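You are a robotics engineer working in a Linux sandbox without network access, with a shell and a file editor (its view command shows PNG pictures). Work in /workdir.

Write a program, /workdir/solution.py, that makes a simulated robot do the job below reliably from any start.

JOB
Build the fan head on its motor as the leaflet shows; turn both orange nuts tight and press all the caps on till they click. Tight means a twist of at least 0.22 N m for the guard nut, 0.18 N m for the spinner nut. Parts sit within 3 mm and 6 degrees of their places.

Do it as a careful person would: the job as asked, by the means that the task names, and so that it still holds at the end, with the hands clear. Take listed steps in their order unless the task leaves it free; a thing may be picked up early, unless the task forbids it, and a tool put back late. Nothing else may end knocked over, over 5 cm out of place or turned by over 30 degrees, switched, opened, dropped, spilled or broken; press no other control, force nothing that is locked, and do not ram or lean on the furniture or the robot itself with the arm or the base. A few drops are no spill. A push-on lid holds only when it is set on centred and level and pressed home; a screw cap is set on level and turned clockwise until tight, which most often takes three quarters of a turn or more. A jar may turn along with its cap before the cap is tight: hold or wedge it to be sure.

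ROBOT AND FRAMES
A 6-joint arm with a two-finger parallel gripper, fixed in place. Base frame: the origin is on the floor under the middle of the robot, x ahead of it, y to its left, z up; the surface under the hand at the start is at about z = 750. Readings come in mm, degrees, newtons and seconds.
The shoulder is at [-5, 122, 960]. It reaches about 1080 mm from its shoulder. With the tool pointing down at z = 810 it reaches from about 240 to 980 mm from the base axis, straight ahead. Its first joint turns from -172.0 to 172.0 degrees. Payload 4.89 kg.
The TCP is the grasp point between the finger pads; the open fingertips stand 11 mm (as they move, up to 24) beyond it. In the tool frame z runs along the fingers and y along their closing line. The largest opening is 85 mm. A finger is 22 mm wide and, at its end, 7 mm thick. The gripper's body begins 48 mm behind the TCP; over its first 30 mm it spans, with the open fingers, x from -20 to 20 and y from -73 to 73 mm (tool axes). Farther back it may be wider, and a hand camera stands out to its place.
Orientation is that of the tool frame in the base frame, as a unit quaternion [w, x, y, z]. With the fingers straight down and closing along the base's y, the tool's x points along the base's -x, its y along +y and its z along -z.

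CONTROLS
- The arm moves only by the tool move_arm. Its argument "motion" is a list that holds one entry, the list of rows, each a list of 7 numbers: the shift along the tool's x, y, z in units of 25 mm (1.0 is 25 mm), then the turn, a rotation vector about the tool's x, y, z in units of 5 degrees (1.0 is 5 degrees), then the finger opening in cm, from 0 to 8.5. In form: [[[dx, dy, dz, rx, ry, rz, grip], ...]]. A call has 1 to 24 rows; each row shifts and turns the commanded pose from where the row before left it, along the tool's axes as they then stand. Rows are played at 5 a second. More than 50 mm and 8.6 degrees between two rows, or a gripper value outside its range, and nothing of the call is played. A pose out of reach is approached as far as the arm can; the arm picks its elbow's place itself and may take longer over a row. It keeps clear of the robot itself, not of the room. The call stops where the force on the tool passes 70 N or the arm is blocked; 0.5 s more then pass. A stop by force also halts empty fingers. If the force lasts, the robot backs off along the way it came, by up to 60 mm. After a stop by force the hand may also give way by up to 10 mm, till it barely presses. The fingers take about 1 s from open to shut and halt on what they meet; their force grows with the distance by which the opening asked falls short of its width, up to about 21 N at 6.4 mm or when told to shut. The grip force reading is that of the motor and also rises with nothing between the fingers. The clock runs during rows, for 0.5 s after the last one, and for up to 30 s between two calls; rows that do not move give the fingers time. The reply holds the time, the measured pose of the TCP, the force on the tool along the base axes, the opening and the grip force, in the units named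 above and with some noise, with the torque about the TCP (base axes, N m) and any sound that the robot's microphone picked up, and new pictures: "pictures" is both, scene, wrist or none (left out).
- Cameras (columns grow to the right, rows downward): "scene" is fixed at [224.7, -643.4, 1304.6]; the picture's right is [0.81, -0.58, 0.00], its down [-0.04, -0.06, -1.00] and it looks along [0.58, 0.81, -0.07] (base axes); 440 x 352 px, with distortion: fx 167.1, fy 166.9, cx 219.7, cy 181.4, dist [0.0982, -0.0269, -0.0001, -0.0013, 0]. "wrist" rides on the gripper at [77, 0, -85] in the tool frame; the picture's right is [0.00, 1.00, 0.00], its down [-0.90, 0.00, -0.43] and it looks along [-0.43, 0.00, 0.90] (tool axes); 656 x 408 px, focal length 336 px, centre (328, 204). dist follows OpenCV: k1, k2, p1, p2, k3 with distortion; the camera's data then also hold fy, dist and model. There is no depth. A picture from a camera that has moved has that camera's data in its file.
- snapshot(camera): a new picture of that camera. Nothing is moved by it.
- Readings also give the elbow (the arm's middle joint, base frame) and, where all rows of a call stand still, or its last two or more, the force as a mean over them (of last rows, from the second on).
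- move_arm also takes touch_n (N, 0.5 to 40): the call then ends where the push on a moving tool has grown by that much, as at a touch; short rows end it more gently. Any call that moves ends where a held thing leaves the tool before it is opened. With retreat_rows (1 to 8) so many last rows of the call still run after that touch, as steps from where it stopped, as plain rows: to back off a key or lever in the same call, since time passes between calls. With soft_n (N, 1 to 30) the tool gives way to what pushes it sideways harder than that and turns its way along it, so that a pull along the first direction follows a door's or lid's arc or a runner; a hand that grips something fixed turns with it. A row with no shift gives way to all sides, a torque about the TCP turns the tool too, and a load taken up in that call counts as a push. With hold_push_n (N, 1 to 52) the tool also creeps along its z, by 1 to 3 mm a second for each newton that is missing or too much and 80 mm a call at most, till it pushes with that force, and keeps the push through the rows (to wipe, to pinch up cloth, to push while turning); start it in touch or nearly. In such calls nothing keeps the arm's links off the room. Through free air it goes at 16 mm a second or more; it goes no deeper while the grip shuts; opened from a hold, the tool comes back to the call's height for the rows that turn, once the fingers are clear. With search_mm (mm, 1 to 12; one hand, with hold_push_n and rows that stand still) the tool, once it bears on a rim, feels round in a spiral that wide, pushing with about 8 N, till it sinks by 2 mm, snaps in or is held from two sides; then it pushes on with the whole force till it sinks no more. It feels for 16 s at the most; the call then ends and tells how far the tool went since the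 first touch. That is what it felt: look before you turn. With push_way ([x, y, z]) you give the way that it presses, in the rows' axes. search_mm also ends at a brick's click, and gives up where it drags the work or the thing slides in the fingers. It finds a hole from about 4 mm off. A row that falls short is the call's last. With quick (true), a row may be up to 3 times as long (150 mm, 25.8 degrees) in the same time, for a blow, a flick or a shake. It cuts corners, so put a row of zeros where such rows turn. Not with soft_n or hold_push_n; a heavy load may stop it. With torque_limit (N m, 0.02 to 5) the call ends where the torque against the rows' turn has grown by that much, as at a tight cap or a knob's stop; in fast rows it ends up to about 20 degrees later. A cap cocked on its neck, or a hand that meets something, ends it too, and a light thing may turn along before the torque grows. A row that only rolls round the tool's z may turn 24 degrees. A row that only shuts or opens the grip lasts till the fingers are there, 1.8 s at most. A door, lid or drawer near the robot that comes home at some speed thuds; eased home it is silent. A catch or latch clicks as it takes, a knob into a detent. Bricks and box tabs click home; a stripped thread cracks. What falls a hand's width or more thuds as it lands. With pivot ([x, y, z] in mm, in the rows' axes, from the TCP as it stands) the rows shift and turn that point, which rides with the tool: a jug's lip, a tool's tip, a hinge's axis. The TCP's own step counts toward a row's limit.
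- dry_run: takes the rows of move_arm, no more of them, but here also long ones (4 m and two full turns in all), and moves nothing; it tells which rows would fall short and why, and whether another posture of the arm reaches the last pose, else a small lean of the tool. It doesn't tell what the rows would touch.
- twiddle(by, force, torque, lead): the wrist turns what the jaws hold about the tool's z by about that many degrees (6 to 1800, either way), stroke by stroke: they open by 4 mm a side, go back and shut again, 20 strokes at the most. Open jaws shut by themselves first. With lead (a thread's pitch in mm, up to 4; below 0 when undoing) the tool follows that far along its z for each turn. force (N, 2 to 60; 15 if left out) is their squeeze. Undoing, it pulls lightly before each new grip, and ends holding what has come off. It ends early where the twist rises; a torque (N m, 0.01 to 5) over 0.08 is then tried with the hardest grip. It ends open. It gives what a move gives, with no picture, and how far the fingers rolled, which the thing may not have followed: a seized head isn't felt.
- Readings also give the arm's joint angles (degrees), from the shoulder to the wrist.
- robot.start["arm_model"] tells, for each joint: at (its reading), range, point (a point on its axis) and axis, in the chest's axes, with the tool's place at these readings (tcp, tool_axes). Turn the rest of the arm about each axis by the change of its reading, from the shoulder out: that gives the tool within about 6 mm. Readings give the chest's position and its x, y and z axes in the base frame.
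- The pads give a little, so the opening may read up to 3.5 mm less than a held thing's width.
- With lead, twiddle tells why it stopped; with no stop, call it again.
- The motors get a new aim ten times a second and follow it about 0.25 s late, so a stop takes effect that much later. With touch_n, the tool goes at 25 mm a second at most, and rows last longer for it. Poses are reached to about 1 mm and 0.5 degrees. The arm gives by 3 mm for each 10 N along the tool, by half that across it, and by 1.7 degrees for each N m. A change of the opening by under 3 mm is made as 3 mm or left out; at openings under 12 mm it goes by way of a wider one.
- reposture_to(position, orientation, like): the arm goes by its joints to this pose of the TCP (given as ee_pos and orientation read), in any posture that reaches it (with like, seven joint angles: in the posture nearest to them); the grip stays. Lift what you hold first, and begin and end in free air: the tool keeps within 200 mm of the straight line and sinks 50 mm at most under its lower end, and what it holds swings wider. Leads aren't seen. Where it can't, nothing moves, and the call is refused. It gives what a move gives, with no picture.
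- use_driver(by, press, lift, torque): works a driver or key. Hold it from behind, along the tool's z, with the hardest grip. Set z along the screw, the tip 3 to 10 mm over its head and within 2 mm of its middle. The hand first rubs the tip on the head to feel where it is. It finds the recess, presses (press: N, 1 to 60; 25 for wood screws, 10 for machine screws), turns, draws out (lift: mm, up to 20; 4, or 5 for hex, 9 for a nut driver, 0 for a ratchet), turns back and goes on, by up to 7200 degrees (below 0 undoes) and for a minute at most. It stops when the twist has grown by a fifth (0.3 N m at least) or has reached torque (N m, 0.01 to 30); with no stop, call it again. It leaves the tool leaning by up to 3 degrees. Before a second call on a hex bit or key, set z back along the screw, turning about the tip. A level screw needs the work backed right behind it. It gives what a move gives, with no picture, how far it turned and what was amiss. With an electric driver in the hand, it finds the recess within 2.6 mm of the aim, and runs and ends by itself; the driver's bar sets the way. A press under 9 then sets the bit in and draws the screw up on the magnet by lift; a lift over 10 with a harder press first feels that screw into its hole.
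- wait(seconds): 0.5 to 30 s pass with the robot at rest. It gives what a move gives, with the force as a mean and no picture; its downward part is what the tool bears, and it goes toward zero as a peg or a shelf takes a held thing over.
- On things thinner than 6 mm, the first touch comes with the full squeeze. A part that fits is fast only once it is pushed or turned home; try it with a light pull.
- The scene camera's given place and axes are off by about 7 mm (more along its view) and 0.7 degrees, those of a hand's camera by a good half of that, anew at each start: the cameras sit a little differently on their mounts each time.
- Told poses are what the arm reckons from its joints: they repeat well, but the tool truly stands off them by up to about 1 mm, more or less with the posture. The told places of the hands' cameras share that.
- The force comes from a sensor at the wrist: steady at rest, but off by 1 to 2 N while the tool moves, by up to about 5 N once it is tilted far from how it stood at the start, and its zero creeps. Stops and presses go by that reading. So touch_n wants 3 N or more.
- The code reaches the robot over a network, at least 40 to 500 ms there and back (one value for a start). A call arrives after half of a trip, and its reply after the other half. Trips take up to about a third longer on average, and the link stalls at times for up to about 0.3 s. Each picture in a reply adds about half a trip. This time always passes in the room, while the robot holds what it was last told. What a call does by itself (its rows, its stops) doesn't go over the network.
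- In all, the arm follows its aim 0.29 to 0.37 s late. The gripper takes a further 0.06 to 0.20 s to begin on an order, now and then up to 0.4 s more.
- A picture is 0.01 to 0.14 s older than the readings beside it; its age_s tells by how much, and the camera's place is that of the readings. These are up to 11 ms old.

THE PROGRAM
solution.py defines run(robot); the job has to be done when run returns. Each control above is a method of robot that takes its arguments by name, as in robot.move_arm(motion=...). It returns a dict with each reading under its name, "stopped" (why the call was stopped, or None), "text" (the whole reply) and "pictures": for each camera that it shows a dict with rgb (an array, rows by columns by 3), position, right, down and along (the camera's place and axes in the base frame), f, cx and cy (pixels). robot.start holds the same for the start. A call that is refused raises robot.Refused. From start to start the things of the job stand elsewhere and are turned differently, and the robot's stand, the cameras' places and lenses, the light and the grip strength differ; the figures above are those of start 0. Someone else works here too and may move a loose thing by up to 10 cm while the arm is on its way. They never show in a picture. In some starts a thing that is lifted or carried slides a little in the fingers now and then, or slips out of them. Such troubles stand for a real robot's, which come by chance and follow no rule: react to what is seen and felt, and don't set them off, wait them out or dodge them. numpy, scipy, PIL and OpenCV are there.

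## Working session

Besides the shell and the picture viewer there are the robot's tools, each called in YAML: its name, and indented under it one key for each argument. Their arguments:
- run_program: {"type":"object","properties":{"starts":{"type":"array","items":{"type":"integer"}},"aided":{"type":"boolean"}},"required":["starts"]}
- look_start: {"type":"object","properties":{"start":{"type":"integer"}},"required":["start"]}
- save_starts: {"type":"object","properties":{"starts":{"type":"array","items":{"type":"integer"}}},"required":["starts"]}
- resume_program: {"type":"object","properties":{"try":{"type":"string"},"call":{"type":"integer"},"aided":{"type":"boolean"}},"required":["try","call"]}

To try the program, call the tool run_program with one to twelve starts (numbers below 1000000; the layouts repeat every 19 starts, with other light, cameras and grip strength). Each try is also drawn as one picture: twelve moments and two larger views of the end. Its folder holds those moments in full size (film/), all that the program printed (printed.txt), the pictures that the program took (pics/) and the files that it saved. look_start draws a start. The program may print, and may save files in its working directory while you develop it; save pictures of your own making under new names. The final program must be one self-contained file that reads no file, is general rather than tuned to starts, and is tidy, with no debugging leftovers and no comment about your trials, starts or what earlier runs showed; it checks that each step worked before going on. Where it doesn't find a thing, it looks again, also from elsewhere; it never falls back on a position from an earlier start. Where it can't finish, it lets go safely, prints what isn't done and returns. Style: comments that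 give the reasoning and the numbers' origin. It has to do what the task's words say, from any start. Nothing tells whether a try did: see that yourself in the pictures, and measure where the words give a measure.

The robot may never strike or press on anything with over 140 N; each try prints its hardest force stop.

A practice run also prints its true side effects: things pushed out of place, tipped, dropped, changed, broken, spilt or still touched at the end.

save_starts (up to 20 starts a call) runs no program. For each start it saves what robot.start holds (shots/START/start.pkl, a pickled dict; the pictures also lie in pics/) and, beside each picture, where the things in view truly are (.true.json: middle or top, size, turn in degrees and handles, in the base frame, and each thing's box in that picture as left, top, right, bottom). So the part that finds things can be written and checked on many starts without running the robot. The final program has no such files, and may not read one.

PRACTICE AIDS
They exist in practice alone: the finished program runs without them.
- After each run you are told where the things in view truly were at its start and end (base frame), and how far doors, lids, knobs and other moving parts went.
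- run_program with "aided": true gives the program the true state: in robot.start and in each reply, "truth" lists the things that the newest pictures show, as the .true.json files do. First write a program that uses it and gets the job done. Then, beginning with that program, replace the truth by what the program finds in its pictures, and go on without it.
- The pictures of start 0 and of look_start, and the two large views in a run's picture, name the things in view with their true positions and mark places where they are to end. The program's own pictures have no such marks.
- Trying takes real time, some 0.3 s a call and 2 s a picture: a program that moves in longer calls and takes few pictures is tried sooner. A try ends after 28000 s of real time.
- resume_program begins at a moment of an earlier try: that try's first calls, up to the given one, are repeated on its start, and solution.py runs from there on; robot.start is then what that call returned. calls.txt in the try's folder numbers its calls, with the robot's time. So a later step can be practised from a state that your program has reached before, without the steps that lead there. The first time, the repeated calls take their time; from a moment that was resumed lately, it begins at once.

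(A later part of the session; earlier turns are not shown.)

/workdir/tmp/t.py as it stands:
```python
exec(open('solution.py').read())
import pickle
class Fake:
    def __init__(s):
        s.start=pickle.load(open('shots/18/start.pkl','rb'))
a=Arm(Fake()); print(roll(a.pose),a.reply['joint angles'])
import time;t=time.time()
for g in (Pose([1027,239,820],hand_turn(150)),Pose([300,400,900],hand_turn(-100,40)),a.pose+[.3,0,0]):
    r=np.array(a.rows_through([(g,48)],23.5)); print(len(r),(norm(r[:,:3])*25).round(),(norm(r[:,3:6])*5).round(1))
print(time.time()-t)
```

```bash
cd /workdir && sed -n 800,1200p solution.py
```

```text
def best_guess(kind, views, guesses):
    around = grid([-3, 0, 3], [-3, 0, 3]).reshape(-1, 3)
    scores = np.array([likeness(kind.shape, views, guess, around, 1.5, 200) for guess in guesses])
    best, shift = np.unravel_index(scores.argmax(), scores.shape)
    return guesses[best] + around[shift]


def on_its_side(kind, place, yaw):
    return Pose(place + kind.radius * UP - kind.height / 2 * heading(yaw), turn(yaw * UP) @ turn(90 * EY))


def recognise(kind, views, place):
    """The best fit of a part that rests at about this place, however it is turned."""
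    views = facing(views, place + kind.height / 2 * UP)
    if kind is VANE:
        # On its block a vane droops by 9 degrees, or tips on until its blade meets the tray; off it, it lies flat.
        attitudes = [(turn(9 * EY), 16), (turn(21 * EY) @ turn(-20 * EX), 11), (turn(5 * EY) @ turn(-20 * EX), 3)]
        guesses = [Pose(place + z * UP, turn(yaw * UP) @ R) @ Pose(-BLADE_MIDDLE)
                   for R, z in attitudes for yaw in range(0, 360, 10)]
        return judge(kind, views, best_guess(kind, views[:1], guesses), (5, 7, 4, 8, 6, 8))
    step = 400 / kind.radius if kind.period else 0
    guesses = [Pose(place, turn(yaw * UP)) for yaw in np.arange(0, kind.period or 1, step or 1)]
    found = judge(kind, views, best_guess(kind, views, guesses), (4, 4, 0.3, 0, 0, step))
    if kind.height < 1.4 * kind.radius:
        return found
    lying = [on_its_side(kind, found.pose.p, yaw) for yaw in range(0, 360, 45)]
    return likeliest([found] + [judge(kind, views, guess, (0.3, 2, 2, 25, 0, 0)) for guess in lying])


def fit_askew(thing, views):
    """Fits a part again with its height and tilt free, as it may rest on something."""
    tilt = min(15, 400 / thing.kind.radius)
    for share in (1, 0.4):
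        leeway = share * np.array([4, 4, 6, tilt, tilt, tilt / 2 if thing.kind.period else 0])
        thing = judge(thing.kind, views, thing.pose, leeway)
    return thing


def level_or_askew(level, guesses, views):
    """A free fit always gains a little, so a small round part counts as askew only if it gains clearly."""
    askew = likeliest(fit_askew(guess, views) for guess in guesses)
    return askew if level.kind in (*GUARDS, VANE) or askew.quality > level.quality + 0.11 else level


def mouth_shade(view, cap, reach):
    """The darkest spot within reach of where a cap's mouth should be, as a share of the brightness round it."""
    steps = np.linspace(-reach, reach, 7)
    spots = np.array(list(product(steps, steps, steps[1::2])))[:, None]
    middle, edge = (view.colours(view.project(cap(spots + ring(radius, 0)))).mean(axis=2) + 2 for radius in (1.8, 5.3))
    return (middle.mean(axis=1) / np.percentile(edge, 25, axis=1)).min()


def find_motor(view, floor):
    """The motor's pose, with its base at this height, if the view shows it."""
    under = view.camera.p + view.camera.axis * (floor - view.camera.p[2]) / view.camera.axis[2]
    guesses = [Pose(place, turn(yaw * UP)) for yaw in range(0, 90, 15)
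               for place in scan(MOTOR, [view], Pose(under, turn(yaw * UP)), (-400, -400), (400, 400), np.array)[:1]]
    motor = likeliest(judge(MOTOR, [view], guess, (6, 6, 0, 0, 0, 10)) for guess in guesses)
    if not motor:
        return None
    # The camera's place along its view is not known well yet, so the last fit leaves the distance free.
    sight = unit(motor.pose.p - view.camera.p)
    motor = likeliest(judge(MOTOR, [view], motor.pose + far * sight, (6, 6, 10, 0, 0, 5)) for far in (-15, 0, 15))
    return motor.pose.at_height(floor) if motor.quality > 0.47 else None


def calibrate(views, mount, motor, share):
    """Fits the camera's mount and the motor's place together, to views from all round."""
    def seen(step, view):
        return (view.hand @ mount.nudged(step[:6])).inverse() @ motor.nudged(step[6:])

    step, quality = adjust(MOTOR.shape, views, seen, share * np.array([7, 7, 14, 1, 1, 1, 5, 5, 0, 0, 0, 3]))
    return mount.nudged(step[:6]), motor.nudged(step[6:]), quality


def calibrate_roughly(views, mount, motor):
    """Fits each view alone. What the views agree on is the motor's error; what turns with the hand is the mount's."""
    guesses = [motor + shift for shift in ring(9, 0, sides=4)]
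    places = [likeliest(judge(MOTOR, [view], guess, (9, 9, 15, 0, 0, 5)) for guess in guesses).pose.p for view in views]
    motor += (np.mean(places, axis=0) - motor.p) * FLAT
    mount += np.mean([(motor.p - place) @ view.hand.R for place, view in zip(places, views)], axis=0)
    return calibrate(views, mount, motor, 0.7)


def find_tray(views, motor):
    """Of the four turns that the motor's square base allows, the one that puts the tray's rim where wood is seen."""
    xs, ys = zip(TRAY_LOW + 6, TRAY_HIGH - 6)
    rim = [(x, y, 4, 0, np.sign(y)) for x in np.linspace(*xs, 80) for y in ys]
    rim = np.array(rim + [(x, y, 4, np.sign(x), 0) for x in xs for y in np.linspace(*ys, 30)])
    outward = np.pad(rim[:, 3:], ((0, 0), (0, 1)))

    def suits(tray):
        total = 0.0
        for view in views:
            wood, floor = (view.project(tray(rim[:, :3] + way * outward)) for way in (3, -10))
            contrast = stands_out(view.colours(wood), view.colours(floor), -BLUE)
            total += np.clip(contrast - 0.2, -0.5, 0.5)[view.shows(wood) & view.shows(floor)].sum()
        return total

    return max((motor.turned(yaw) for yaw in range(0, 360, 90)), key=suits)


def doubt(things, mistaken):
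    """Lowers the quality of things in places that have been tried in vain."""
    for thing in things:
        thing.quality *= 0.75 ** sum(m.kind is thing.kind and apart(m.middle, thing.middle) < 8 for m in mistaken)
    return things


def find_kind(kind, wanted, views, tray, known, mistaken):
    """The best places for so many parts of a kind, where there is room for them among the known things."""
    places = scan(kind, views, tray, TRAY_LOW - 50, TRAY_HIGH + (90, 30), lambda places: on_ground(tray, places))
    if kind is DISC:
        places = np.vstack([tray(STANDS), places])
    taken = prisms(thing for thing in known if thing.pose.p[2] < tray.p[2] + 60)
    places = places[gaps(places, taken) > 0.7 * kind.radius - 4]
    things = doubt([recognise(kind, views, place) for place in places[:12 if kind is DISC else wanted + 4]], mistaken)
    found = []
    for thing in sorted(things, key=lambda thing: -thing.quality):
        if thing.quality > SEEN and all(apart(other.middle, thing.middle) > 11 for other in found):
            found.append(thing)
    return found[:wanted]


def blank(views, bodies):
    """Takes what is known out of the pictures, so that it is not taken for something else."""
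    for body in bodies:
        for view in views:
            view.hide(body)


def find_parts(views, tray, built, mistaken):
    """All parts that are not built in yet."""
    blank(views, (thing.corners for thing in built))
    loose = []
    for kind in PARTS:
        wanted = kind.count - sum(thing.kind is kind for thing in built)
        found = find_kind(kind, wanted, views, tray, built + loose, mistaken) if wanted else []
        blank(views, (thing.corners for thing in found))
        if kind is VANE:
            blank(views, (tray(box((x - 12, x + 12), (y - 11, y + 24), (0, top))) for x, y, top in BLOCKS))
        loose += found
    return loose


def find_fallen(kind, place, views, tray, known, mistaken):
    """A part that fell at about this place: it lies on the ground, on a guard or on something else."""
    guards = [thing for thing in known if thing.kind in GUARDS]
    parts = [thing for thing in known if thing.kind is not MOTOR and thing not in guards]
    blank(views, (thing.corners for thing in parts if thing.kind is kind))
    supports = ground(tray + 3 * UP) + woodwork(tray) + prisms(guards)
    spots = []
    for under in (supports[:2], supports, supports + prisms(parts)):
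        for spot in scan(kind, views, Pose(place), (-150, -150), (150, 150),
                         lambda places: places * FLAT + tops(places, under)[..., None] * UP)[:4]:
            if all(norm(spot - other) > 5 for other in spots):
                spots.append(spot)
    things = [recognise(kind, views, spot) for spot in spots]
    things = doubt([level_or_askew(thing, [thing], facing(views, thing.middle)) for thing in things], mistaken)
    found = likeliest(thing for thing in things if all(norm(thing.middle - part.middle) > 7 for part in parts))
    return [found] if found and found.quality > SEEN else []


# ------------------------------------------------------------------------------ choosing a grip

LOOK_RISE = 55.0   # from this far above a grip, the camera sees the part clear of the fingers
LET_GO = 8.0       # the fingers open by this much to let go
CRAMPED = 100.0    # the cost of a grip at which the hand is likely to touch something
UPRIGHT = [turn(yaw * UP) for yaw in range(0, 360, 15)]


@dataclass
class Plan:
    thing: Thing
    held: Pose       # the thing in the tool frame
    opening: float   # on the way down
    goal: Pose
    cost: float
    aside: bool = False   # the goal is only a free place, to be gripped anew there

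    def hand_at(self, pose):
        return pose @ self.held.inverse()


def hover_rise(kind):
    """How far over its seat a held part is looked at: clear of all, even if it hangs askew by 15 degrees."""
    return kind.plunge + 10 + 0.27 * kind.radius


def resting(hand, kind, goal):
    """The hand's last pose over a seat. Thin parts drop the last bit, as the tips must stay above the seat."""
    seat = goal.p[2] - kind.radius * Thing(kind, goal).lying
    return hand + max(0.0, seat + 0.7 - lowest_corner(hand, kind.width)) * UP


def grips(thing, stays_lying):
    """Ways to take a thing, each as a cost and the hand's pose."""
    kind, all_round = thing.kind, range(0, 360, 15)
    floor = min(1.0, kind.tips - 0.7)

    def family(frame, yaws, pitches, offsets, tips=kind.tips, usual=0, extra=0.0):
        for yaw, pitch, offset in product(yaws, pitches, offsets):
            # The frame's axis crosses the pads' ends at this offset. A leaning pad has to stay higher.
            R = hand_turn(yaw, pitch)
            hand = Pose(tips * UP - R @ (offset, 0, fingertip(kind.width)), R)
            rise = max(0.0, floor - lowest_corner(hand, kind.width))
            yield extra + 0.15 * abs(pitch - usual) + 0.05 * offset ** 2 + 0.3 * rise ** 2, frame @ (hand + rise * UP)

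    if kind is REAR_GUARD:
        # Its wires give no hold; a tab's end and the rim's inner wall do.
        for angle in SIX:
            yield from family(thing.pose.turned(angle) @ Pose(108.7 * EX), (90, -90), (0, -10, 10), [0])
    elif kind is VANE:
        for yaw, back, extra in ((0, -7, 0), (180, 7, 3)):
            yield from family(thing.pose, [yaw], range(-15, 16, 5), (-4, 0, 4), extra=extra)
            # With the peg at their very edge, the pads may also stand askew to the stem.
            yield from family(thing.pose, (yaw, yaw - 30, yaw + 30), (0, -15, 15), [back], extra=extra + 8)
    elif thing.upside_down:
        # Taken with the hand leaning one way, it can be laid down by leaning the other way.
        yield from family(Pose(thing.middle - kind.height / 2 * UP), all_round, (-45, -55), [-4], floor, -55)
    elif thing.lying:
        # In the same way it can be stood up, if the hand first leans toward its top.
        frame = Pose(thing.middle - kind.radius * UP + 2 * thing.pose.axis, turn(azimuth(thing.pose.axis) * UP))
        if stays_lying:
            yield from family(frame, (0, 180), (0, -15, 15), [0], kind.radius - 4.5)
        else:
            yield from family(frame, [0], (-45, -55, -65), [-HALF_FINGER], floor, -55)
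    else:
        yield from family(thing.pose, all_round, range(-35, 36, 5), (0, -3, 3, -6, 6, -8, 8))


def alike(kind, goal):
    """The goal in all turns at which the part fits."""
    return [goal.turned(yaw) for yaw in np.arange(0, 360, kind.period or 15)]


def placings(kind, held, goals, obstacles):
    """The ways to bring a part that is held like this to one of the goals: cost, roll and pose of the hand."""
    for goal in goals:
        hand = goal @ held.inverse()
        if reachable(hand) and reachable(hand + (kind.plunge + 3) * UP):
            yield crowding(resting(hand, kind, goal), kind.width + LET_GO, obstacles), roll(hand), hand


def with_risk(crowded):
    """A crowding of 10 means no gap at all; from there on any other plan is better."""
    return crowded + CRAMPED * (crowded > 10)


def best_plan(thing, goals, obstacles, now, failed=(), limit=np.inf):
    """The cheapest way to take a thing and bring it to one of the goals, if there is one under the limit.

    Grips that are like one of the failed ones cost more.
    """
    kind, best, ends, rolled = thing.kind, None, {}, roll(now)
    for cost, hand in sorted(grips(thing, Thing(kind, goals[0]).lying), key=lambda option: option[0]):
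        if cost >= limit:
            break
        held = hand.inverse() @ thing.pose
        grip = (*held.p.round(1), *(held.R.flatten() if kind.period else held.axis).round(2))
        if grip not in ends:
            ends[grip] = list(placings(kind, held, goals, obstacles))
        if not any(cost + end[0] < limit for end in ends[grip]) or not reachable(hand + 15 * UP):
            continue
        tight, spare = min((crowding(hand, kind.width + spare, obstacles) + 0.4 * (12 - spare), spare)
                           for spare in (12, 7))
        tight += sum(6 * np.exp(-norm(turn_of(hand.R.T @ other.R) / (20, 20, 25))) for other in failed
                     if norm(other.p - hand.p) < 25)
        taken, above = roll(hand), within_reach(hand + LOOK_RISE * UP)
        cost += with_risk(tight) + abs(taken - rolled) / 200
        cost += crowding(above, WIDE, obstacles) + 6 * out_of_sight(thing.middle, above, obstacles)
        for crowded, placed, end in ends[grip]:
            # A guard swings wide as it turns, so turns cost more the larger the part is.
            total = cost + with_risk(crowded) + abs(placed - taken) * max(kind.radius, 25) / 5000
            if total < limit:
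                best, limit = Plan(thing, held, kind.width + spare, end @ held, total), total
    return best


def handier_turns(thing):
    """Sets of orientations in which a thing is easier to take, the best first."""
    if thing.upside_down:
        return [[yaw @ turn(90 * EY) @ spin for yaw in UPRIGHT[::2] for spin in UPRIGHT]]
    # If it cannot be stood up where it lies, it can once it lies crosswise to the arm.
    across = azimuth(thing.middle - SHOULDER) + 90 - azimuth(thing.pose.axis)
    return [UPRIGHT, [turn(yaw * UP) @ thing.pose.R for yaw in (across, across + 180)]]


def spare_goals(thing, turns, tray, obstacles):
    """Poses in these orientations at the nearest places on the tray with room for the part and the fingers."""
    places = tray(grid(*(np.arange(low, high, 15) for low, high in zip(TRAY_LOW, TRAY_HIGH))).reshape(-1, 3))
    taken = [row for row in obstacles if row[2] > tray.p[2]]
    taken += [prism(tray, 0, 0, 10, 150)] + [prism(tray, *stand, 26) for stand in STANDS]
    room = sideways(places, taken).min(axis=1) - apart(thing.corners, thing.middle).max()
    # Beyond 860 mm from the shoulder the hand would soon have to lean.
    costs = 30 * np.maximum(0, 22 - room) + 5 * np.maximum(0, apart(places, SHOULDER) - 860)
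    turned = [Thing(thing.kind, Pose(R=R)) for R in turns]
    return [other.pose + (place - other.middle * FLAT - other.corners[:, 2].min() * UP)
            for place in places[np.argsort(costs + apart(places, thing.middle))[:3]] for other in turned]


# ------------------------------------------------------------------------------- looking around

class Bench:
    """Keeps track of the tray and the parts, and takes the pictures that tell where they are."""

    def __init__(self, arm):
        self.arm = arm
        self.mount = told_mount(arm)
        self.tray = Pose((0, 0, 750 - TABLE))
        self.loose, self.built, self.mistaken = [], [], []
        self.lost = None, None   # the kind of the part that last got away, and where

    def part(self, kind):
        return next(thing for thing in self.built if thing.kind is kind)

    def obstacles(self, but=None):
        things = prisms(thing for thing in self.loose + self.built if thing is not but)
        return np.array(ground(self.tray) + woodwork(self.tray) + leaflet(self.tray) + things)

    def clear_height(self):
        """At this height the hand, and a guard that hangs from it, pass over the fan."""
        return max([self.tray.p[2] + MOTOR.height] + [row[2] for row in prisms(self.built)]) + 80

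    def way_to(self, pose, step=48.0):
        """Legs that lead up, across and down to a pose."""
        now, z = self.arm.pose, self.clear_height()
        if apart(now.p, pose.p) < 8 and norm(turn_of(now.R.T @ pose.R)) < 8:
            return [(pose, step)]
        return [(corner.at_height(z), step) for corner in (now, pose) if corner.p[2] < z - 5] + [(pose, step)]

    def low_way_to(self, pose, load, step):
        """The same with a small part in the fingers.

        Should it slip, it must not bounce off the table. So the way stays low until it is well inside
        the tray, beside the fan, and rises no higher than it takes.
        """
        now, obstacles = self.arm.pose, self.obstacles()
        balls = np.vstack([hand_balls(load.kind.width), np.pad(load.corners[::3], ((0, 0), (0, 1)))])
        corners = [now] + [moved_to(now, place) for place in way_in(self.tray, now.p)]
        corners += [moved_to(pose, corners[-1].p), pose]
        height, legs = now.p[2] + 16, []
        for a, b in zip(corners, corners[1:]):
            height = max(height, b.p[2], min(passing_height(a, b, balls, obstacles), self.clear_height()))
            legs += [(a.at_height(height), step), (b.at_height(height), step)]
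        return legs + [(pose, step)]

    def view_after(self, *legs, **options):
        self.arm.follow(*legs, rest=1, pictures="wrist", **options)
        return View(self.arm, self.mount)

    def look_from(self, pose, opening=WIDE):
        """A view from this pose, or from as near to it as the arm gets."""
        self.arm.asked = opening
        try:
            return self.view_after(*self.way_to(pose))
        except Trouble:
            if "out of reach" not in self.arm.stopped:
                raise
        return self.view_after()

    def side_view(self, place, like):
        """A view of a place from high up and to one side, which gives depth together with one from above."""
        yaw, z, fan = azimuth(like.R[:, 1]) - 90, self.clear_height(), prisms(self.built)
        poses = [Pose(place + 120 * heading(yaw + side), hand_turn(yaw)).at_height(z) for side in (-90, 90)]
        return self.look_from(min(poses, key=lambda pose: (
            abs(roll(pose)) > ROLL, out_of_sight(place, within_reach(pose), fan), abs(stretch(pose) - AT_EASE))))

    def find_motor(self):
        """Looks at the table from the start, then in arcs round the robot, until the motor shows."""
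        view, start = View(self.arm, self.mount), azimuth(self.arm.pose.p - SHOULDER)
        stops = [(reach, start + aside) for reach in (600, 480, 720) for aside in (0, 30, -30, 60, -60)]
        for reach, angle in stops:
            motor = find_motor(view, self.tray.p[2])
            if motor:
                toward = azimuth(motor.p - SHOULDER)
                view = self.look_from(Pose(motor.p - 50 * heading(toward) + 290 * UP, hand_turn(toward)))
                motor = find_motor(view, self.tray.p[2])
            if motor:
                return motor, view
            view = self.look_from(Pose(SHOULDER + reach * heading(angle), hand_turn(angle)).at_height(1100))
        raise Trouble("the motor is nowhere to be seen")

    def measure_motor(self):
        """Finds the motor's axis and the camera's true mount from four sides, and its height by touch."""
        motor, first = self.find_motor()
        for aside in (0, 20, -20):
            over = motor.p + 182 * UP
            ahead = wrist(Pose(over, FINGERS_DOWN))[2] + aside
            views = [self.look_from(Pose(over, hand_turn(ahead + 135)))]
            views += [self.view_after((Pose(over, hand_turn(ahead + yaw)), 20)) for yaw in (45, -45, -135)]
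            mount, motor, quality = calibrate_roughly(views, self.mount, motor)
            if quality > 0.4:
                break
        # The shaft's point is to meet the flat end of one finger, not the joint between the two.
        shaft = Pose(motor.p + (MOTOR.height + fingertip(SHUT) + 0.5) * UP, self.arm.pose.R) @ Pose(3.5 * EY)
        self.arm.follow((shaft + 14 * UP, 20), SHUT)
        if self.arm.feel((shaft + -14 * UP, 1.5)) < 2:
            raise Trouble("the motor's shaft is not felt where it is seen")
```

```bash
cd /workdir && sed -n 1200,1664p solution.py
```

```text
            raise Trouble("the motor's shaft is not felt where it is seen")
        motor += (self.arm.pose.p[2] - shaft.p[2]) * UP
        self.arm.follow((shaft + 20 * UP, 20))
        for share in (0.7, 0.5):
            mount, motor, quality = calibrate(views, mount, motor, share)
        if quality < SEEN:
            raise Trouble("the motor cannot be made out from close by")
        self.mount, self.tray = mount, find_tray(views + [first], motor)
        self.built = [Thing(MOTOR, self.tray, quality)]

    def survey(self, variant=0):
        """Finds all loose parts from four places along the tray; each variant looks from elsewhere."""
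        y, yaw, shift = [(-175, 90, 0), (-60, 0, -90), (-140, 90, 55), (-60, 180, 90)][variant % 4]
        poses = [self.tray @ Pose((x + shift, y, 295), hand_turn(yaw)) for x in (-330, -110, 110, 330)]
        if apart(poses[-1].p, self.arm.pose.p) < apart(poses[0].p, self.arm.pose.p):
            poses.reverse()
        self.loose = find_parts([self.look_from(pose, SHUT) for pose in poses], self.tray, self.built, self.mistaken)

    def look_for_fallen(self, variant=0):
        """Looks from three sides at where a part was last lost."""
        kind, place = self.lost
        yaws = wrist(Pose(place, FINGERS_DOWN))[2] + (0, 45, -45)[variant % 3] + np.array([110, 0, -110])
        poses = [Pose(place - 80 * heading(yaw), hand_turn(yaw)).at_height(self.clear_height()) for yaw in yaws]
        views = [self.look_from(pose, SHUT) for pose in poses]
        self.follow_fan(views)
        self.loose += find_fallen(kind, place, views, self.tray, self.built + self.loose, self.mistaken)

    def follow_fan(self, views):
        """The motor stands loose on the tray. If these views show the fan elsewhere, it is taken as it stands now."""
        top = [thing for thing in self.built if thing.kind in (MOTOR, *GUARDS)][-1]
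        places = scan(top.kind, views, top.pose, (-110, -110), (110, 110), np.array)
        seen = likeliest(recognise(top.kind, views, place) for place in places[:2])
        seen = seen and fit_askew(seen, views)
        if seen and seen.quality > SEEN and apart(seen.pose.p, top.pose.p) > 6:
            turned = turn(wrap(seen.pose.yaw - top.pose.yaw, top.kind.period) * UP)
            shift = Pose(seen.pose.p * FLAT, turned) @ Pose(-top.pose.p * FLAT)
            for thing in self.built:
                thing.pose = shift @ thing.pose

    def look_again(self, kind, times):
        """Looks for a missing part, each time from elsewhere."""
        if self.lost[0] is not kind:
            self.survey(times)
        elif times % 2:
            self.survey(times // 2)
        else:
            self.look_for_fallen(times // 2)

    def inspect(self, thing, hand):
        """Looks closely at a loose thing, ending over the grip. Gives it as it is now, or None if it is not there."""
        kind = thing.kind
        views = [self.side_view(thing.middle, hand), self.look_from(hand + LOOK_RISE * UP)][::-1]
        level = recognise(kind, views, on_ground(self.tray, thing.middle))
        if apart(level.middle, thing.middle) > 4:
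            level = likeliest([level, recognise(kind, views, on_ground(self.tray, level.middle))])
        seen = level_or_askew(level, [level, thing], views)
        self.loose.remove(thing)
        if judge(kind, views[:1], seen.pose, (1, 1, 0, 0, 0, 0)).quality < SEEN - 0.05:
            self.mistaken.append(thing)
            return None
        if kind is RIM_CAP:
            seen.pose = self.which_way_round(seen, views[0])
        self.loose.append(seen)
        return seen

    def which_way_round(self, cap, above):
        """A cap's pose, going by its black mouth. One that lies is looked at from low over one of its ends."""
        other_way = Pose(RIM_CAP.height * UP, turn(180 * EX))
        ways = [cap.pose, cap.pose @ other_way]
        if not cap.lying:
            way = max(ways, key=lambda way: way.p[2])
            return way if mouth_shade(above, way, 1.2) < MOUTH else way @ other_way
        obstacles, options = self.obstacles(), []
        for way, aside, pitch, rise in product(ways, (0, -30, 30), (20, 0, -20), (LOOK_RISE, 220)):
            yaw = azimuth(way.axis) + aside
            hand = Pose(way.p - 15 * heading(yaw) + rise * UP, hand_turn(yaw, pitch))
            barred = crowding(hand, WIDE, obstacles) > 0 or not reachable(hand) or out_of_sight(way.p, hand, obstacles)
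            options.append((barred + unit(hand(self.mount.p) - way.p) @ way.axis, way, hand))
        _, way, hand = min(options, key=lambda option: option[0])
        return way if mouth_shade(self.look_from(hand), way, 3) < MOUTH else way @ other_way

    def measure_rear_guard(self):
        """Looks at the rear guard from both sides, since it has some play and may turn along with its nut."""
        guard = self.part(REAR_GUARD)
        ahead = wrist(Pose(guard.pose.p, FINGERS_DOWN))[2]
        poses = [Pose(guard.pose.p + 25 * heading(ahead + yaw), hand_turn(ahead + yaw)) for yaw in (-90, 90)]
        views = [self.look_from(pose.at_height(self.clear_height() + 40)) for pose in poses]
        guard.pose, _ = fit(REAR_GUARD.shape, views, guard.pose, (1.5, 1.5, 1, 1, 1, 2))

    def follow_hub(self, view, socket):
        """Measures the hub anew, since it spins freely; gives where this socket is now."""
        hub, shaft = self.part(HUB), self.seat(HUB)
        guesses = [Pose(shaft.p, turn((hub.pose.yaw + yaw) * UP)) for yaw in range(-32, 33, 8)]
        fits = [fit(HUB_WITH_VANES, [view], guess, (1, 1, 0, 0, 0, 5)) for guess in guesses]
        pose, _ = max(fits, key=lambda found: found[1])
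        spin = shaft @ Pose(R=turn(wrap(pose.yaw - hub.pose.yaw, 72) * UP)) @ shaft.inverse()
        for thing in self.built:
            if thing.kind in (HUB, VANE):
                thing.pose = spin @ thing.pose
        hub.pose.p = pose.p
        return min(self.goals(VANE), key=lambda empty: norm(empty.p - spin(socket.p)))

    def seat(self, kind):
        """The middle of where parts of a kind belong, going by the part that locates them."""
        located_by = {VANE: HUB, FRONT_GUARD: REAR_GUARD, RIM_CAP: REAR_GUARD, HUB_CAP: FRONT_GUARD}
        base = self.part(located_by.get(kind, MOTOR))
        return Pose(base.pose.p, turn(base.pose.yaw * UP)).at_height(self.tray.p[2] + kind.seat)

    def goals(self, kind):
        """The poses at which the next part of a kind may be put on."""
        if kind.count == 1:
            return alike(kind, self.seat(kind))
        angles, radius = (FIVE, SOCKET_CIRCLE) if kind is VANE else (SIX, PIN_CIRCLE)
        seats = [self.seat(kind) @ Pose(radius * heading(angle), turn(angle * UP)) for angle in angles]
        empty = [seat for seat in seats if all(apart(seat.p, t.pose.p) > 9 for t in self.built if t.kind is kind)]
        # The far pins come first: they need a leaning grip, and a cap that lies can go on near pins only.
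        return empty if kind is VANE else alike(kind, max(empty, key=lambda pin: apart(pin.p, SHOULDER)))

    def check_seat(self, kind, goal):
        """Backs off and looks at a part on its seat; gives it as it is seen, and whether that is in place."""
        hand = self.arm.pose
        views = [self.view_after((hand + (kind.plunge + 15) * UP, 20), WIDE, (hand + (LOOK_RISE + 5) * UP, 30))]
        if kind is VANE:
            # Until the disc clamps it, a vane droops in its socket.
            goal = self.follow_hub(views[0], goal) @ Pose(R=turn(8 * EY))
        leeway = (1.5, 1.5, 2, 3, 3, 5 if kind.period else 0)
        seen = judge(kind, views, goal, leeway)
        if kind in GUARDS or not in_place(seen, goal):
            views.append(self.side_view(goal.p, hand))
            # A guard with its tabs beside the pins sits just as low as one that is on them.
            yaws = range(-24, 31, 6) if kind in GUARDS else [0]
            seen = likeliest(judge(kind, views, goal.turned(yaw), leeway) for yaw in yaws)
        return seen, in_place(seen, goal)


def in_place(thing, goal):
    """The job's measure, 3 mm and 6 degrees; pins let a guard turn by less than half of that."""
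    error = goal.inverse() @ thing.pose
    on_pins = thing.kind not in GUARDS or abs(error.yaw) < 3
    return thing.quality > SEEN and norm(error.p) < 3 and slope(error.axis) < 6 and on_pins


# -------------------------------------------------------------------------------------- the job

THREAD_TRAVEL, THREAD_PITCH = 7.0, 1.25   # of both nuts, from their heights as they are turned
CLICK_TRAVEL = 1.0


class Job:
    def __init__(self, robot):
        self.arm = Arm(robot)
        self.bench = Bench(self.arm)
        self.plan = None   # while a part is in the fingers
        self.failed = []   # poses of the hand at which a grip did not work

    def cheapest(self, things, goals):
        best = None
        for thing in things:
            obstacles = self.bench.obstacles(but=thing)
            best = best_plan(thing, goals, obstacles, self.arm.pose, self.failed, best.cost if best else np.inf) or best
        return best

    def choose(self, things, goals, limit):
        """The best plan for one of these things; rather than cost more than the limit, it leads to a free place."""
        direct = self.cheapest(things, goals)
        if direct and direct.cost < limit:
            return direct
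        for thing in things:
            for turns in handier_turns(thing):
                places = spare_goals(thing, turns, self.bench.tray, self.bench.obstacles(but=thing))
                plan = self.cheapest([thing], places)
                if plan and (plan.cost < CRAMPED or not direct):
                    plan.aside = True
                    return plan
        return direct

    def take(self, kind, goals):
        """Picks up a part of this kind in a grip that suits one of the goals, by way of a free place if need be."""
        bench, looks, limit = self.bench, 0, CRAMPED
        for _ in range(18):
            things = [thing for thing in bench.loose if thing.kind is kind]
            # One that lies on the fan comes first, as it would be in the way of the others.
            things = [thing for thing in things if thing.pose.p[2] > bench.tray.p[2] + 60] or things
            plan = self.choose(things, goals, limit)
            if not plan:
                bench.mistaken += things
                bench.loose = [thing for thing in bench.loose if thing not in things]
            seen = plan and bench.inspect(plan.thing, plan.hand_at(plan.thing.pose))
            if not seen:
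                bench.look_again(kind, looks)
                looks += 1
                continue
            plan = self.choose([seen], goals, limit)
            if plan and self.grasp(plan):
                if not plan.aside:
                    return
                self.unless_lost(self.put_down)
                limit = np.inf
        raise Trouble(f"no {kind.name} could be found and picked up")

    def grasp(self, plan):
        """Feels its way down and shuts the fingers; tells whether they hold the part."""
        arm, kind, hand = self.arm, plan.thing.kind, plan.hand_at(plan.thing.pose)
        above = hand + LOOK_RISE * UP
        way = self.bench.way_to(above)[:-1]
        arm.asked = plan.opening
        if way:
            arm.follow(*way, (above, 48))
        if arm.feel((hand + 14 * UP, 5)) < 3:
            arm.feel((hand + 10 * UP, 4), (hand, 3), slack=0.5)
        if arm.stopped:
            arm.follow((arm.pose + 0.7 * UP, 3))
        if arm.pose.p[2] < hand.p[2] + 2.5:
            arm.follow(SHUT)
            if abs(arm.opening - kind.width) < 3:
                # Across the pads the fingers centre the part, wherever the hand came to stand.
                across, plan.held = plan.held.p[1], arm.pose.inverse() @ plan.thing.pose
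                plan.held.p[1] = across
                self.bench.loose.remove(plan.thing)
                self.plan = plan
                return True
        gone = arm.opening < 1.5
        arm.follow(plan.opening, (above, 20))
        self.failed.append(hand)
        # Nothing between the fingers, or three vain grips in one place: the part may well be elsewhere.
        if gone or sum(apart(other.p, hand.p) < 30 for other in self.failed) % 3 == 0:
            self.bench.mistaken.append(plan.thing)
            self.bench.survey()
        return False

    def check_hold(self, view):
        """Measures how the part sits in the fingers, as it may have slid."""
        plan, kind = self.plan, self.plan.thing.kind
        # It can slide along the pads and swing between them; a guard also sags under its own weight.
        pads, camera = Pose((0, 0, fingertip(kind.width) - 4)), self.bench.mount.inverse()
        leeway = (3, 0.5, 3, 5 if kind in (*GUARDS, VANE) else 1, 8, 4 if kind.period else 0)

        def attempt(pitch, yaw):
            start = Pose(R=turn(pitch * EY)) @ pads.inverse() @ plan.held.turned(yaw)
            step, quality = adjust(kind.shape, [view], lambda step, _: camera @ pads.nudged(step) @ start, leeway)
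            held = pads.nudged(step) @ start
            return quality - 0.006 * norm(turn_of(held.R.T @ plan.held.R)), held

        starts = [(0, 0), (-10, 0), (10, 0)] + [(0, yaw) for yaw in (-15, -10, -5, 5, 10, 15) if kind.period]
        _, plan.held = max((attempt(*start) for start in starts), key=lambda result: result[0])

    def carry(self, rise):
        """Brings the held part over its goal, gently enough for the grip, and takes a picture there."""
        plan, bench, now = self.plan, self.bench, self.arm.pose
        over, lift = plan.hand_at(plan.goal) + rise * UP, (now + 16 * UP, 8)
        if norm(over.p - now.p) < rise + 15:
            return bench.view_after((now.at_height(over.p[2]), 10), (over, 10), swing=5)
        if plan.thing.kind in GUARDS:
            return bench.view_after(lift, *bench.way_to(over, 18), swing=5)
        return bench.view_after(lift, *bench.low_way_to(over, Thing(plan.thing.kind, plan.held), 30), swing=18)

    def is_home(self):
        """Whether the held part has gone down all the way, and onto its seat rather than beside it."""
        plan, now = self.plan, self.arm.pose
        end = resting(plan.hand_at(plan.goal), plan.thing.kind, plan.goal)
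        return now.p[2] < end.p[2] + 2.5 and apart(now.p, end.p) < 5.5

    def lower(self, plunge):
        """Lowers the held part until it touches; tells whether it is home then."""
        arm, plan = self.arm, self.plan
        aim = plan.hand_at(plan.goal)
        past = resting(aim + -1.5 * UP, plan.thing.kind, plan.goal)
        arm.follow((aim + (plunge + 5) * UP, 10), swing=4)
        arm.feel((aim + (plunge + 3) * UP, 2), (past, 2), slack=2.5)
        return self.is_home()

    def lower_vane(self, view):
        """One picture tells the peg's distance only to 3 mm; if it lands on the hub, that touch tells the rest."""
        plan = self.plan
        plan.goal = self.bench.follow_hub(view, plan.goal)
        if self.lower(VANE.plunge):
            return True
        hand, foot = self.arm.pose, plan.held(-VANE.plunge * UP)
        sight = unit(foot - self.bench.mount.p)
        plan.held += sight * np.clip(plan.goal.p[2] - hand(foot)[2], -3, 3) / (hand.R @ sight)[2]
        return self.lower(VANE.plunge)

    def search(self):
        """Feels round for the way in, with a light push."""
        self.arm.play([self.arm.row()] * 3, hold_push_n=3, search_mm=3)
        return self.is_home()

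    def release(self):
        """Lets go; gives the pose that the part was left at."""
        plan, self.plan = self.plan, None
        self.arm.follow(plan.thing.kind.width + LET_GO)
        return self.arm.pose @ plan.held

    def put_on(self):
        """Sets the held part on its seat and gives its pose; one that will not go on is put aside instead."""
        kind = self.plan.thing.kind
        for _ in range(4):
            view = self.carry(hover_rise(kind))
            if abs(self.arm.opening - kind.width) > 4:
                break
            self.check_hold(view)
            if (self.lower_vane(view) if kind is VANE else self.lower(kind.plunge)) or self.search():
                return self.release()
        return self.put_aside()

    def put_down(self):
        """Sets the held part down at its goal on the tray."""
        plan = self.plan
        self.carry(25)
        self.lower(12)
        self.release()
        self.arm.follow((self.arm.pose + LOOK_RISE * UP, 20))
        self.bench.loose.append(Thing(plan.thing.kind, plan.goal))

    def put_aside(self):
        """Sets the held part down on a free place that suits the grip."""
        plan, obstacles, rolled = self.plan, self.bench.obstacles(), roll(self.arm.pose)
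        goals = spare_goals(plan.thing, UPRIGHT, self.bench.tray, obstacles) + [plan.thing.pose]
        ends = placings(plan.thing.kind, plan.held, goals, obstacles)
        end = min(ends, key=lambda end: end[0] + abs(end[1] - rolled) / 200, default=None)
        plan.goal = end[2] @ plan.held if end else plan.thing.pose
        self.put_down()

    def unless_lost(self, action):
        """Does something with the held part. If the part slips out meanwhile, looks where it fell and gives None."""
        kind = self.plan.thing.kind
        try:
            return action()
        except Trouble:
            self.arm.follow(SHUT)
            if self.arm.opening > 1.5:
                raise
        self.plan, self.bench.lost = None, (kind, self.arm.pose.p)
        return self.bench.look_for_fallen()

    def press(self, top, force):
        """Pushes on a spot with the shut fingertips; gives its height as felt at the end."""
        arm = self.arm
        # The fingers stand a little outward, clear of the shaft and the guard's dome.
        spot = top + 4 * unit((top - self.bench.tray.p) * FLAT) * (apart(top, self.bench.tray.p) > 5)
        R = within_reach(Pose(spot + 35 * UP, hand_turn(azimuth(arm.pose.R[:, 1]) - 90))).R
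        hand = Pose(spot - fingertip(SHUT) * R[:, 2], R)
        out = max(0.0, top[2] + 8 - lowest_corner(arm.pose, SHUT))
        arm.follow((arm.pose + out * UP, 10), (hand + 8 * UP, 10), SHUT)
        # The arm gives by 0.3 mm for each newton.
        arm.follow((hand + -(3 + 0.4 * force) * UP, 1.5), touch_n=force)
        return top[2] + arm.pose.p[2] - hand.p[2]

    def click(self, top, clicks):
        """Presses a cap until it clicks, unless it is not felt; push fits take up to 24 N."""
        for force in (26, 32, 38):
            if self.arm.clicks > clicks or self.press(top, force) < top[2] - 4:
                break
        return self.arm.clicks > clicks

    def tighten(self, kind):
        """Runs a nut down in strokes and wrings it until the wrist feels half as much again as is needed.

        Tells whether the nut is tight; it is not if the fingers do not find it on its thread.
        """
        arm, needed = self.arm, kind.twist
        hand = Pose(self.bench.seat(kind).p + (kind.tips + fingertip(kind.width)) * UP, FINGERS_DOWN)
        hand.R = hand_turn(wrist(hand)[2] + 160)
        sunk, twists = 0.0, []
        for _ in range(14):
            arm.follow(kind.width + 10, (hand + -min(sunk, THREAD_TRAVEL) * UP, 10), rest=2)
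            idle = arm.reply["ft_torque"][2]
            arm.follow(SHUT)
            if abs(arm.opening - kind.width) > 6:
                arm.follow(kind.width + 10)
                return False
            rows = 15 if sunk < THREAD_TRAVEL - 1.5 else 36   # slowly near the end, as a stop comes 0.3 s late
            arm.play([arm.row(rotation=300 / rows * UP)] * rows, torque_limit=0.1)
            sunk += (roll(arm.pose) + 160) / 360 * THREAD_PITCH
            if arm.stopped:
                twists.append(self.wring(idle, 1.5 * needed))
                if twists[-1] >= 1.5 * needed or sum(twist > needed for twist in twists) >= 2:
                    arm.follow(kind.width + 10)
                    return True
        raise Trouble(f"the {kind.name} does not get tight")

    def wring(self, idle, wanted):
        """Turns on in small steps until the twist is reached or the pads slip; gives the twist that was held."""
        arm, twists = self.arm, [0.0, 0.0]
        while len(twists) < 14 and min(twists[-2:]) < wanted and roll(arm.pose) < ROLL:
            arm.play([arm.row(rotation=(3 if twists[-1] < wanted else 0) * UP), arm.row()])
            twists.append(arm.reply["ft_torque"][2] - idle)
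        return sorted(twists)[-2]

    def make_fast(self, kind, goal, left_at, clicks):
        """Tightens a nut, or presses a vane or a cap home; tells whether it was felt or heard to be fast."""
        if kind.twist:
            return self.tighten(kind)
        if kind is VANE:
            self.press(left_at.at_height(goal.p[2] + 3).p, 8)
        return kind in CAPS and self.click(goal(kind.height * UP), clicks)

    def install(self, kind):
        """Fetches a part, puts it on, makes it fast and checks it; starts over if it is not in its place then."""
        bench = self.bench
        for _ in range(6):
            self.take(kind, bench.goals(kind))
            plan, clicks = self.plan, self.arm.clicks
            left_at = self.unless_lost(self.put_on)
            if not left_at:
                continue
            fast = self.make_fast(kind, plan.goal, left_at, clicks)
            home = plan.goal + -(THREAD_TRAVEL if kind.twist else CLICK_TRAVEL) * fast * UP
            seen, placed = bench.check_seat(kind, home)
            if placed or fast and kind in CAPS:
                bench.built.append(seen if placed else Thing(kind, home))
                return
            if fast:
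                raise Trouble(f"the {kind.name} is tight but not down on its seat")
            bench.lost = kind, home.p
            if seen.quality > SEEN + 0.1:
                bench.loose.append(seen)
            else:
                bench.look_for_fallen()
        raise Trouble(f"the {kind.name} does not stay in its place")

    def build(self):
        self.prepare()
        for kind in ORDER:
            if kind is FRONT_GUARD:
                self.bench.measure_rear_guard()
            while kind in self.left_to_do():
                self.install(kind)

    def prepare(self):
        """Finds everything, and moves the parts aside that the rear guard would bar the way to."""
        bench = self.bench
        bench.measure_motor()
        bench.survey()
        guard = prisms([Thing(REAR_GUARD, bench.seat(REAR_GUARD))])
        for kind in (GUARD_NUT, SPINNER, HUB):
            for thing in [thing for thing in bench.loose if thing.kind is kind]:
                obstacles = np.vstack([bench.obstacles(but=thing), guard])
                easy = best_plan(thing, bench.goals(kind), obstacles, self.arm.pose, limit=7)
                if apart(thing.middle, bench.tray.p) < 148 or not easy:
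                    self.take(kind, spare_goals(thing, UPRIGHT, bench.tray, obstacles))
                    self.unless_lost(self.put_down)

    def left_to_do(self):
        return [kind for kind in ORDER if sum(thing.kind is kind for thing in self.bench.built) < kind.count]

    def stand_clear(self):
        """Sets down what is still held, and lifts the open hand clear."""
        if self.plan:
            self.put_aside()
        self.arm.follow(self.arm.opening + LET_GO, (self.arm.pose.at_height(self.bench.clear_height() + 30), 30))


def run(robot):
    job = Job(robot)
    try:
        job.build()
        caps = sum(kind.count for kind in CAPS)
        print(f"The fan head is built, both nuts are tight, and {job.arm.clicks} of {caps} caps were heard to click.")
    except (Trouble, robot.Refused) as trouble:
        print(f"Stopped: {trouble}. Not done: {', '.join(kind.name for kind in job.left_to_do())}.")
    try:
        job.stand_clear()
    except (Trouble, robot.Refused) as trouble:
        print(f"The hand could not be cleared: {trouble}.")
```

```bash
cd /workdir && ls runs/026_start208 && head -3 runs/026_start208/calls.txt | cut -c1-400; ls runs/026_start208/pics | grep png | wc -l; ls runs/026_start208/pics | tail -5; awk 'NR>195' runs/026_start208/calls.txt | cut -c1-200 | head -70
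```

```text
calls.txt
film
film.png
pics
printed.txt
solution.py
1 3.8 s move_arm
2 7.8 s move_arm
3 9.9 s move_arm
129
339_wrist.png
340_wrist.json
340_wrist.png
341_wrist.json
341_wrist.png
196 577.0 s move_arm
197 578.2 s move_arm
198 579.6 s move_arm
199 580.7 s move_arm
200 581.6 s move_arm
201 583.2 s move_arm
202 584.4 s move_arm
203 589.7 s move_arm
204 591.2 s move_arm
205 592.4 s move_arm
206 594.1 s move_arm
207 595.2 s move_arm
208 596.1 s move_arm
209 597.7 s move_arm
210 598.8 s move_arm
211 604.6 s move_arm
212 605.7 s move_arm
213 608.2 s move_arm
214 609.9 s move_arm
215 613.6 s move_arm
216 615.7 s move_arm
217 619.9 s move_arm
218 622.6 s move_arm
219 625.3 s move_arm
220 633.5 s move_arm
221 636.2 s move_arm
222 638.9 s move_arm
223 644.9 s move_arm
224 647.0 s move_arm
225 649.2 s move_arm
226 651.4 s move_arm
227 660.5 s move_arm
228 663.5 s move_arm
229 666.3 s move_arm
230 674.1 s move_arm
231 676.3 s move_arm
232 678.4 s move_arm
233 680.5 s move_arm
234 689.7 s move_arm
235 692.4 s move_arm
236 696.7 s move_arm
237 699.2 s move_arm
238 700.9 s move_arm
239 702.2 s move_arm
240 704.5 s move_arm
241 707.3 s move_arm
242 709.5 s move_arm
243 711.7 s move_arm
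244 713.9 s move_arm
245 724.5 s move_arm
246 727.2 s move_arm
247 730.1 s move_arm
248 736.1 s move_arm
249 738.2 s move_arm
250 740.5 s move_arm
251 742.8 s move_arm
252 751.4 s move_arm
253 754.1 s move_arm
254 756.9 s move_arm
255 763.2 s move_arm
256 765.5 s move_arm
257 767.6 s move_arm
258 769.7 s move_arm
259 776.5 s move_arm
260 779.5 s move_arm
261 782.4 s move_arm
262 787.4 s move_arm
263 789.5 s move_arm
264 791.8 s move_arm
265 794.0 s move_arm
```

```bash
cd /workdir && cat dev/mk.py dev/wrap.py dev/show.py; cat runs/026_start208/pics/$(ls runs/026_start208/pics | grep json | tail -1)
```

```text
"""mk.py final | mk.py UPTO [run call]"""
import os,sys,glob,pickle
src=''.join(open(f).read() for f in sorted(glob.glob('/workdir/src/*.py')))
if sys.argv[1]!='final':
    st,call=None,0
    if len(sys.argv)>2:
        call=int(sys.argv[3]); st=pickle.load(open(f'/workdir/runs/{sys.argv[2]}/log.pk','rb'))['states'][call]; st['asked']=float(st['asked'])
    src+=f'\n\nEXTRA={os.environ.get("EXTRA","")!r}\nUPTO={sys.argv[1]}\nCALL0={call}\nSTATE={st!r}\n'+open('/workdir/dev/wrap.py').read()
compile(src,'solution.py','exec'); open('/workdir/solution.py','w').write(src); print(len(src.splitlines()),'lines')


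# ---- development wrapper
import pickle,time,base64,traceback
np.set_printoptions(suppress=True,precision=1,linewidth=200,legacy='1.25')
LOG={'calls':{},'states':{},'ev':[]}; N=[CALL0]; JOB=[None]; KINDS={k.name:k for k in PARTS+[MOTOR]}; BRIEF=[]
def say(*a): print(f'{N[0]:4d} {JOB[0].arm.reply["clock"]:6.0f}',*a)
def pp(p): return (p.p.tolist(),p.R.tolist())
def up_(p): return Pose(p[0],np.array(p[1]))
def pt(t): return (t.kind.name,pp(t.pose),float(t.quality))
def ut(t): return Thing(KINDS[t[0]],up_(t[1]),t[2])
def loc(p): return JOB[0].bench.tray.inverse()(p)
def truth_of(t):
    T=[x for x in JOB[0].arm.reply.get('truth') or [] if x['name'].endswith(t.kind.name)]
    if not T: return ''
    m=t.pose([33.5,0,-5]) if t.kind is VANE else t.middle; x=min(T,key=lambda x:norm(np.array(x['centre'])-m))
    return f" err {m-x['centre']} tilt {x['tilt']}"+(f" dyaw {wrap(t.pose.yaw-x['yaw'],t.kind.period):.1f}" if t.kind.period else '')
def fmt(x):
    if isinstance(x,Thing): return f'<{x.kind.name} {loc(x.pose.p)} yaw {x.pose.yaw:.1f} tilt {slope(x.pose.axis):.1f} q {x.quality:.2f}{truth_of(x)}>'
    if isinstance(x,Kind): return x.name
    if isinstance(x,Pose): return f'({loc(x.p)} yaw {wrap(azimuth(x.R[:,1])-90):.0f} lean {min(slope(-x.axis),slope(x.axis)):.0f})'
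    if isinstance(x,Plan): return f'plan cost {x.cost:.1f} held {x.held.p} w {x.opening} {fmt(x.hand_at(x.thing.pose))} -> {fmt(x.hand_at(x.goal))}'
    if isinstance(x,(float,np.floating)): return f'{x:.2f}'
    if isinstance(x,(list,tuple,View)): return ''
    return str(x)
def watch(cls,name,after=None,before=None):
    if not hasattr(cls,name): return
    f=getattr(cls,name)
    def g(s,*a,**k):
        if before: before(s,*a,**k)
        try: r=f(s,*a,**k)
        except Trouble as e: say('  !!',name,e); BRIEF.append(f'{N[0]}:'+('SLIP '+s.plan.thing.kind.name+str(e)[22:30] if 'held thing' in str(e) else f'{name}:{str(e)[:60]}')); raise
        if name not in ('put_on','tighten','click','take'): say(' ',name,*[fmt(x) for x in a[:1]],'=>',fmt(r),after(s,r) if after else '')
        return r
    setattr(cls,name,g)
_note=Arm.note
def note(s,r):
    _note(s,r)
    if JOB[0]: N[0]+=1
    d={k:v for k,v in r.items() if k!='pictures'}
    if 'wrist' in (r.get('pictures') or {}): d['pictures']={'wrist':{k:v for k,v in r['pictures']['wrist'].items() if k!='rgb'}}
    LOG['calls'][N[0]]=d
    if JOB[0]:
        keys=('clock','ee_pos','orientation','force','mean force','ft_torque','opening','grasp_force','joint','elbow','chest','picture','truth')
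        extra=[l[:110] for l in r['text'].split('\n') if l.strip() and not l.strip().startswith(keys)]
        if extra: say('      ',loc(s.pose.p),'F',r['force'],'w',s.opening,' / '.join(extra))
Arm.note=note
class Enough(Exception): pass
def snap(s,kind,*a,**k):
    b=s.bench; LOG['states'][N[0]]=dict(mount=pp(b.mount),tray=pp(b.tray),loose=[pt(t) for t in b.loose],built=[pt(t) for t in b.built],asked=s.arm.asked)
    say('INSTALL',kind.name,len(b.built),'cpu %.0f'%time.process_time())
    if len(b.built)>UPTO: raise Enough
def hold_before(s,*a): s.was=s.plan.held
def hold_after(s,r):
    p=s.plan; d=p.held@s.was.inverse(); t=Thing(p.thing.kind,s.arm.pose@p.held); LOG['ev'].append((N[0],'hold',pt(t),pp(s.arm.pose@s.was)))
    return f'moved {p.held.p-s.was.p} turned {turn_of(d.R)}'+truth_of(t)
def seen_after(tag):
    def f(s,r):
        if r: LOG['ev'].append((N[0],tag,pt(r)))
        else: BRIEF.append(f'{N[0]}:{tag} none')
        return ''
    return f
def fallen_before(s,*a): s.n0=len(s.loose); LOG['ev'].append((N[0],'fallen',(s.lost[0].name,s.lost[1].tolist()),[pt(t) for t in s.built+s.loose],[pt(t) for t in s.mistaken]))
def fallen_after(s,r):
    T=[(loc(x['centre']).round().tolist(),x['tilt']) for x in s.arm.reply.get('truth') or [] if x['name'].endswith(s.lost[0].name) and all(norm(x['centre']-t.middle)>20 for t in s.built+s.loose[:s.n0] if t.kind is s.lost[0])]
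    return f'true {T} '+' '.join(fmt(t) for t in s.loose[s.n0:])
def flag(tag,bad):
    def f(s,r):
        if bad(r): BRIEF.append(f'{N[0]}:{tag}')
        return f'w {s.arm.opening}'
    return f
watch(Bench,'measure_motor',lambda s,r:f'{s.tray.p} yaw {s.tray.yaw:.2f} q {s.built[0].quality:.2f} mount {s.mount.p}')
watch(Bench,'survey',lambda s,r:''.join('\n            '+fmt(t) for t in s.loose))
watch(Bench,'inspect',seen_after('inspect')); watch(Bench,'check_seat',lambda s,r:seen_after('seat')(s,r[1] and r[0])+fmt(r[0])+str(r[1]))
watch(Job,'choose'); watch(Job,'put_down',lambda s,r:BRIEF.append(f'{N[0]}:put down {s.bench.loose[-1].kind.name}') or fmt(s.bench.loose[-1])); watch(Bench,'look_for_fallen',fallen_after,fallen_before); watch(Job,'grasp',flag('grasp failed',lambda r:not r)); watch(Job,'check_hold',hold_after,hold_before); watch(Job,'lower',lambda s,r:f'{loc((s.arm.pose@s.plan.held).p)} goal {loc(s.plan.goal.p)}'); watch(Job,'search',lambda s,r:BRIEF.append(f'{N[0]}:search {s.plan.thing.kind.name} {r}') or f'{loc((s.arm.pose@s.plan.held).p)}'); watch(Bench,'measure_rear_guard',lambda s,r:fmt(s.part(REAR_GUARD))); watch(Bench,'follow_hub',lambda s,r:fmt(s.part(HUB))); watch(Job,'press'); watch(Job,'wring'); watch(Job,'put_on'); watch(Job,'tighten'); watch(Job,'click'); watch(Job,'take')
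_ms=mouth_shade
def mouth_shade(v,c,r):
    x=_ms(v,c,r); LOG['ev'].append((N[0],'mouth',pp(c),r))
    if r>2 or x<.75: say('  mouth',r,'%.2f'%x,'facing %.2f'%-(unit(v.camera.p-c.p)@c.axis)); BRIEF.append(f'{N[0]}:mouth {r} {x:.2f}')
    return x
_install=Job.install
def install(s,*a,**k): snap(s,*a,**k); return _install(s,*a,**k)
Job.install=install
watch(Bench,'follow_fan',lambda s,r:fmt(s.built[0]))
_init=Job.__init__
def init(s,robot):
    _init(s,robot); JOB[0]=s
    if STATE:
        b=s.bench; b.mount,b.tray=up_(STATE['mount']),up_(STATE['tray']); b.loose=[ut(t) for t in STATE['loose']]; b.built=[ut(t) for t in STATE['built']]; s.arm.asked=STATE['asked']
        s.prepare=lambda:None
        if FRONT_GUARD not in s.left_to_do() or s.left_to_do()[0] is FRONT_GUARD and not STATE.get('fresh'): b.measure_rear_guard=lambda:None
        exec(EXTRA)
Job.__init__=init
_run=run
def run(robot):
    try: _run(robot)
    except Enough: print('enough')
    except Exception: print(traceback.format_exc()[-900:])
    b=JOB[0].bench; LOG['mount']=pp(b.mount); LOG['tray']=pp(b.tray); pickle.dump(LOG,open('log.pk','wb'))
    print(' '*2000+'built',len(b.built)-1,'clicks',JOB[0].arm.clicks,'cpu %.0f'%time.process_time(),BRIEF[-12:])
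exec(open('/workdir/dev/t.py').read())
ims=[]; cols=int(sys.argv[1]); sc=float(sys.argv[2])
for a in sys.argv[3:]:
    if '_' in a: r=Run(a); continue
    im=cv2.imread(r.pics[int(a)]); im=(255*(im/255.)**.75).astype(np.uint8); cv2.putText(im,r.name+' '+a,(4,18),0,.6,(0,255,255),2); ims.append(im)
sheet(ims,cols,scale=sc)
{"position": [1057.4, 64.5, 1150.4], "right": [-0.5242, -0.6923, -0.4961], "down": [-0.7889, 0.6141, -0.0233], "along": [0.3208, 0.3791, -0.868], "f": 335.9, "cx": 328.0, "cy": 204.0, "age_s": 0.11}
```

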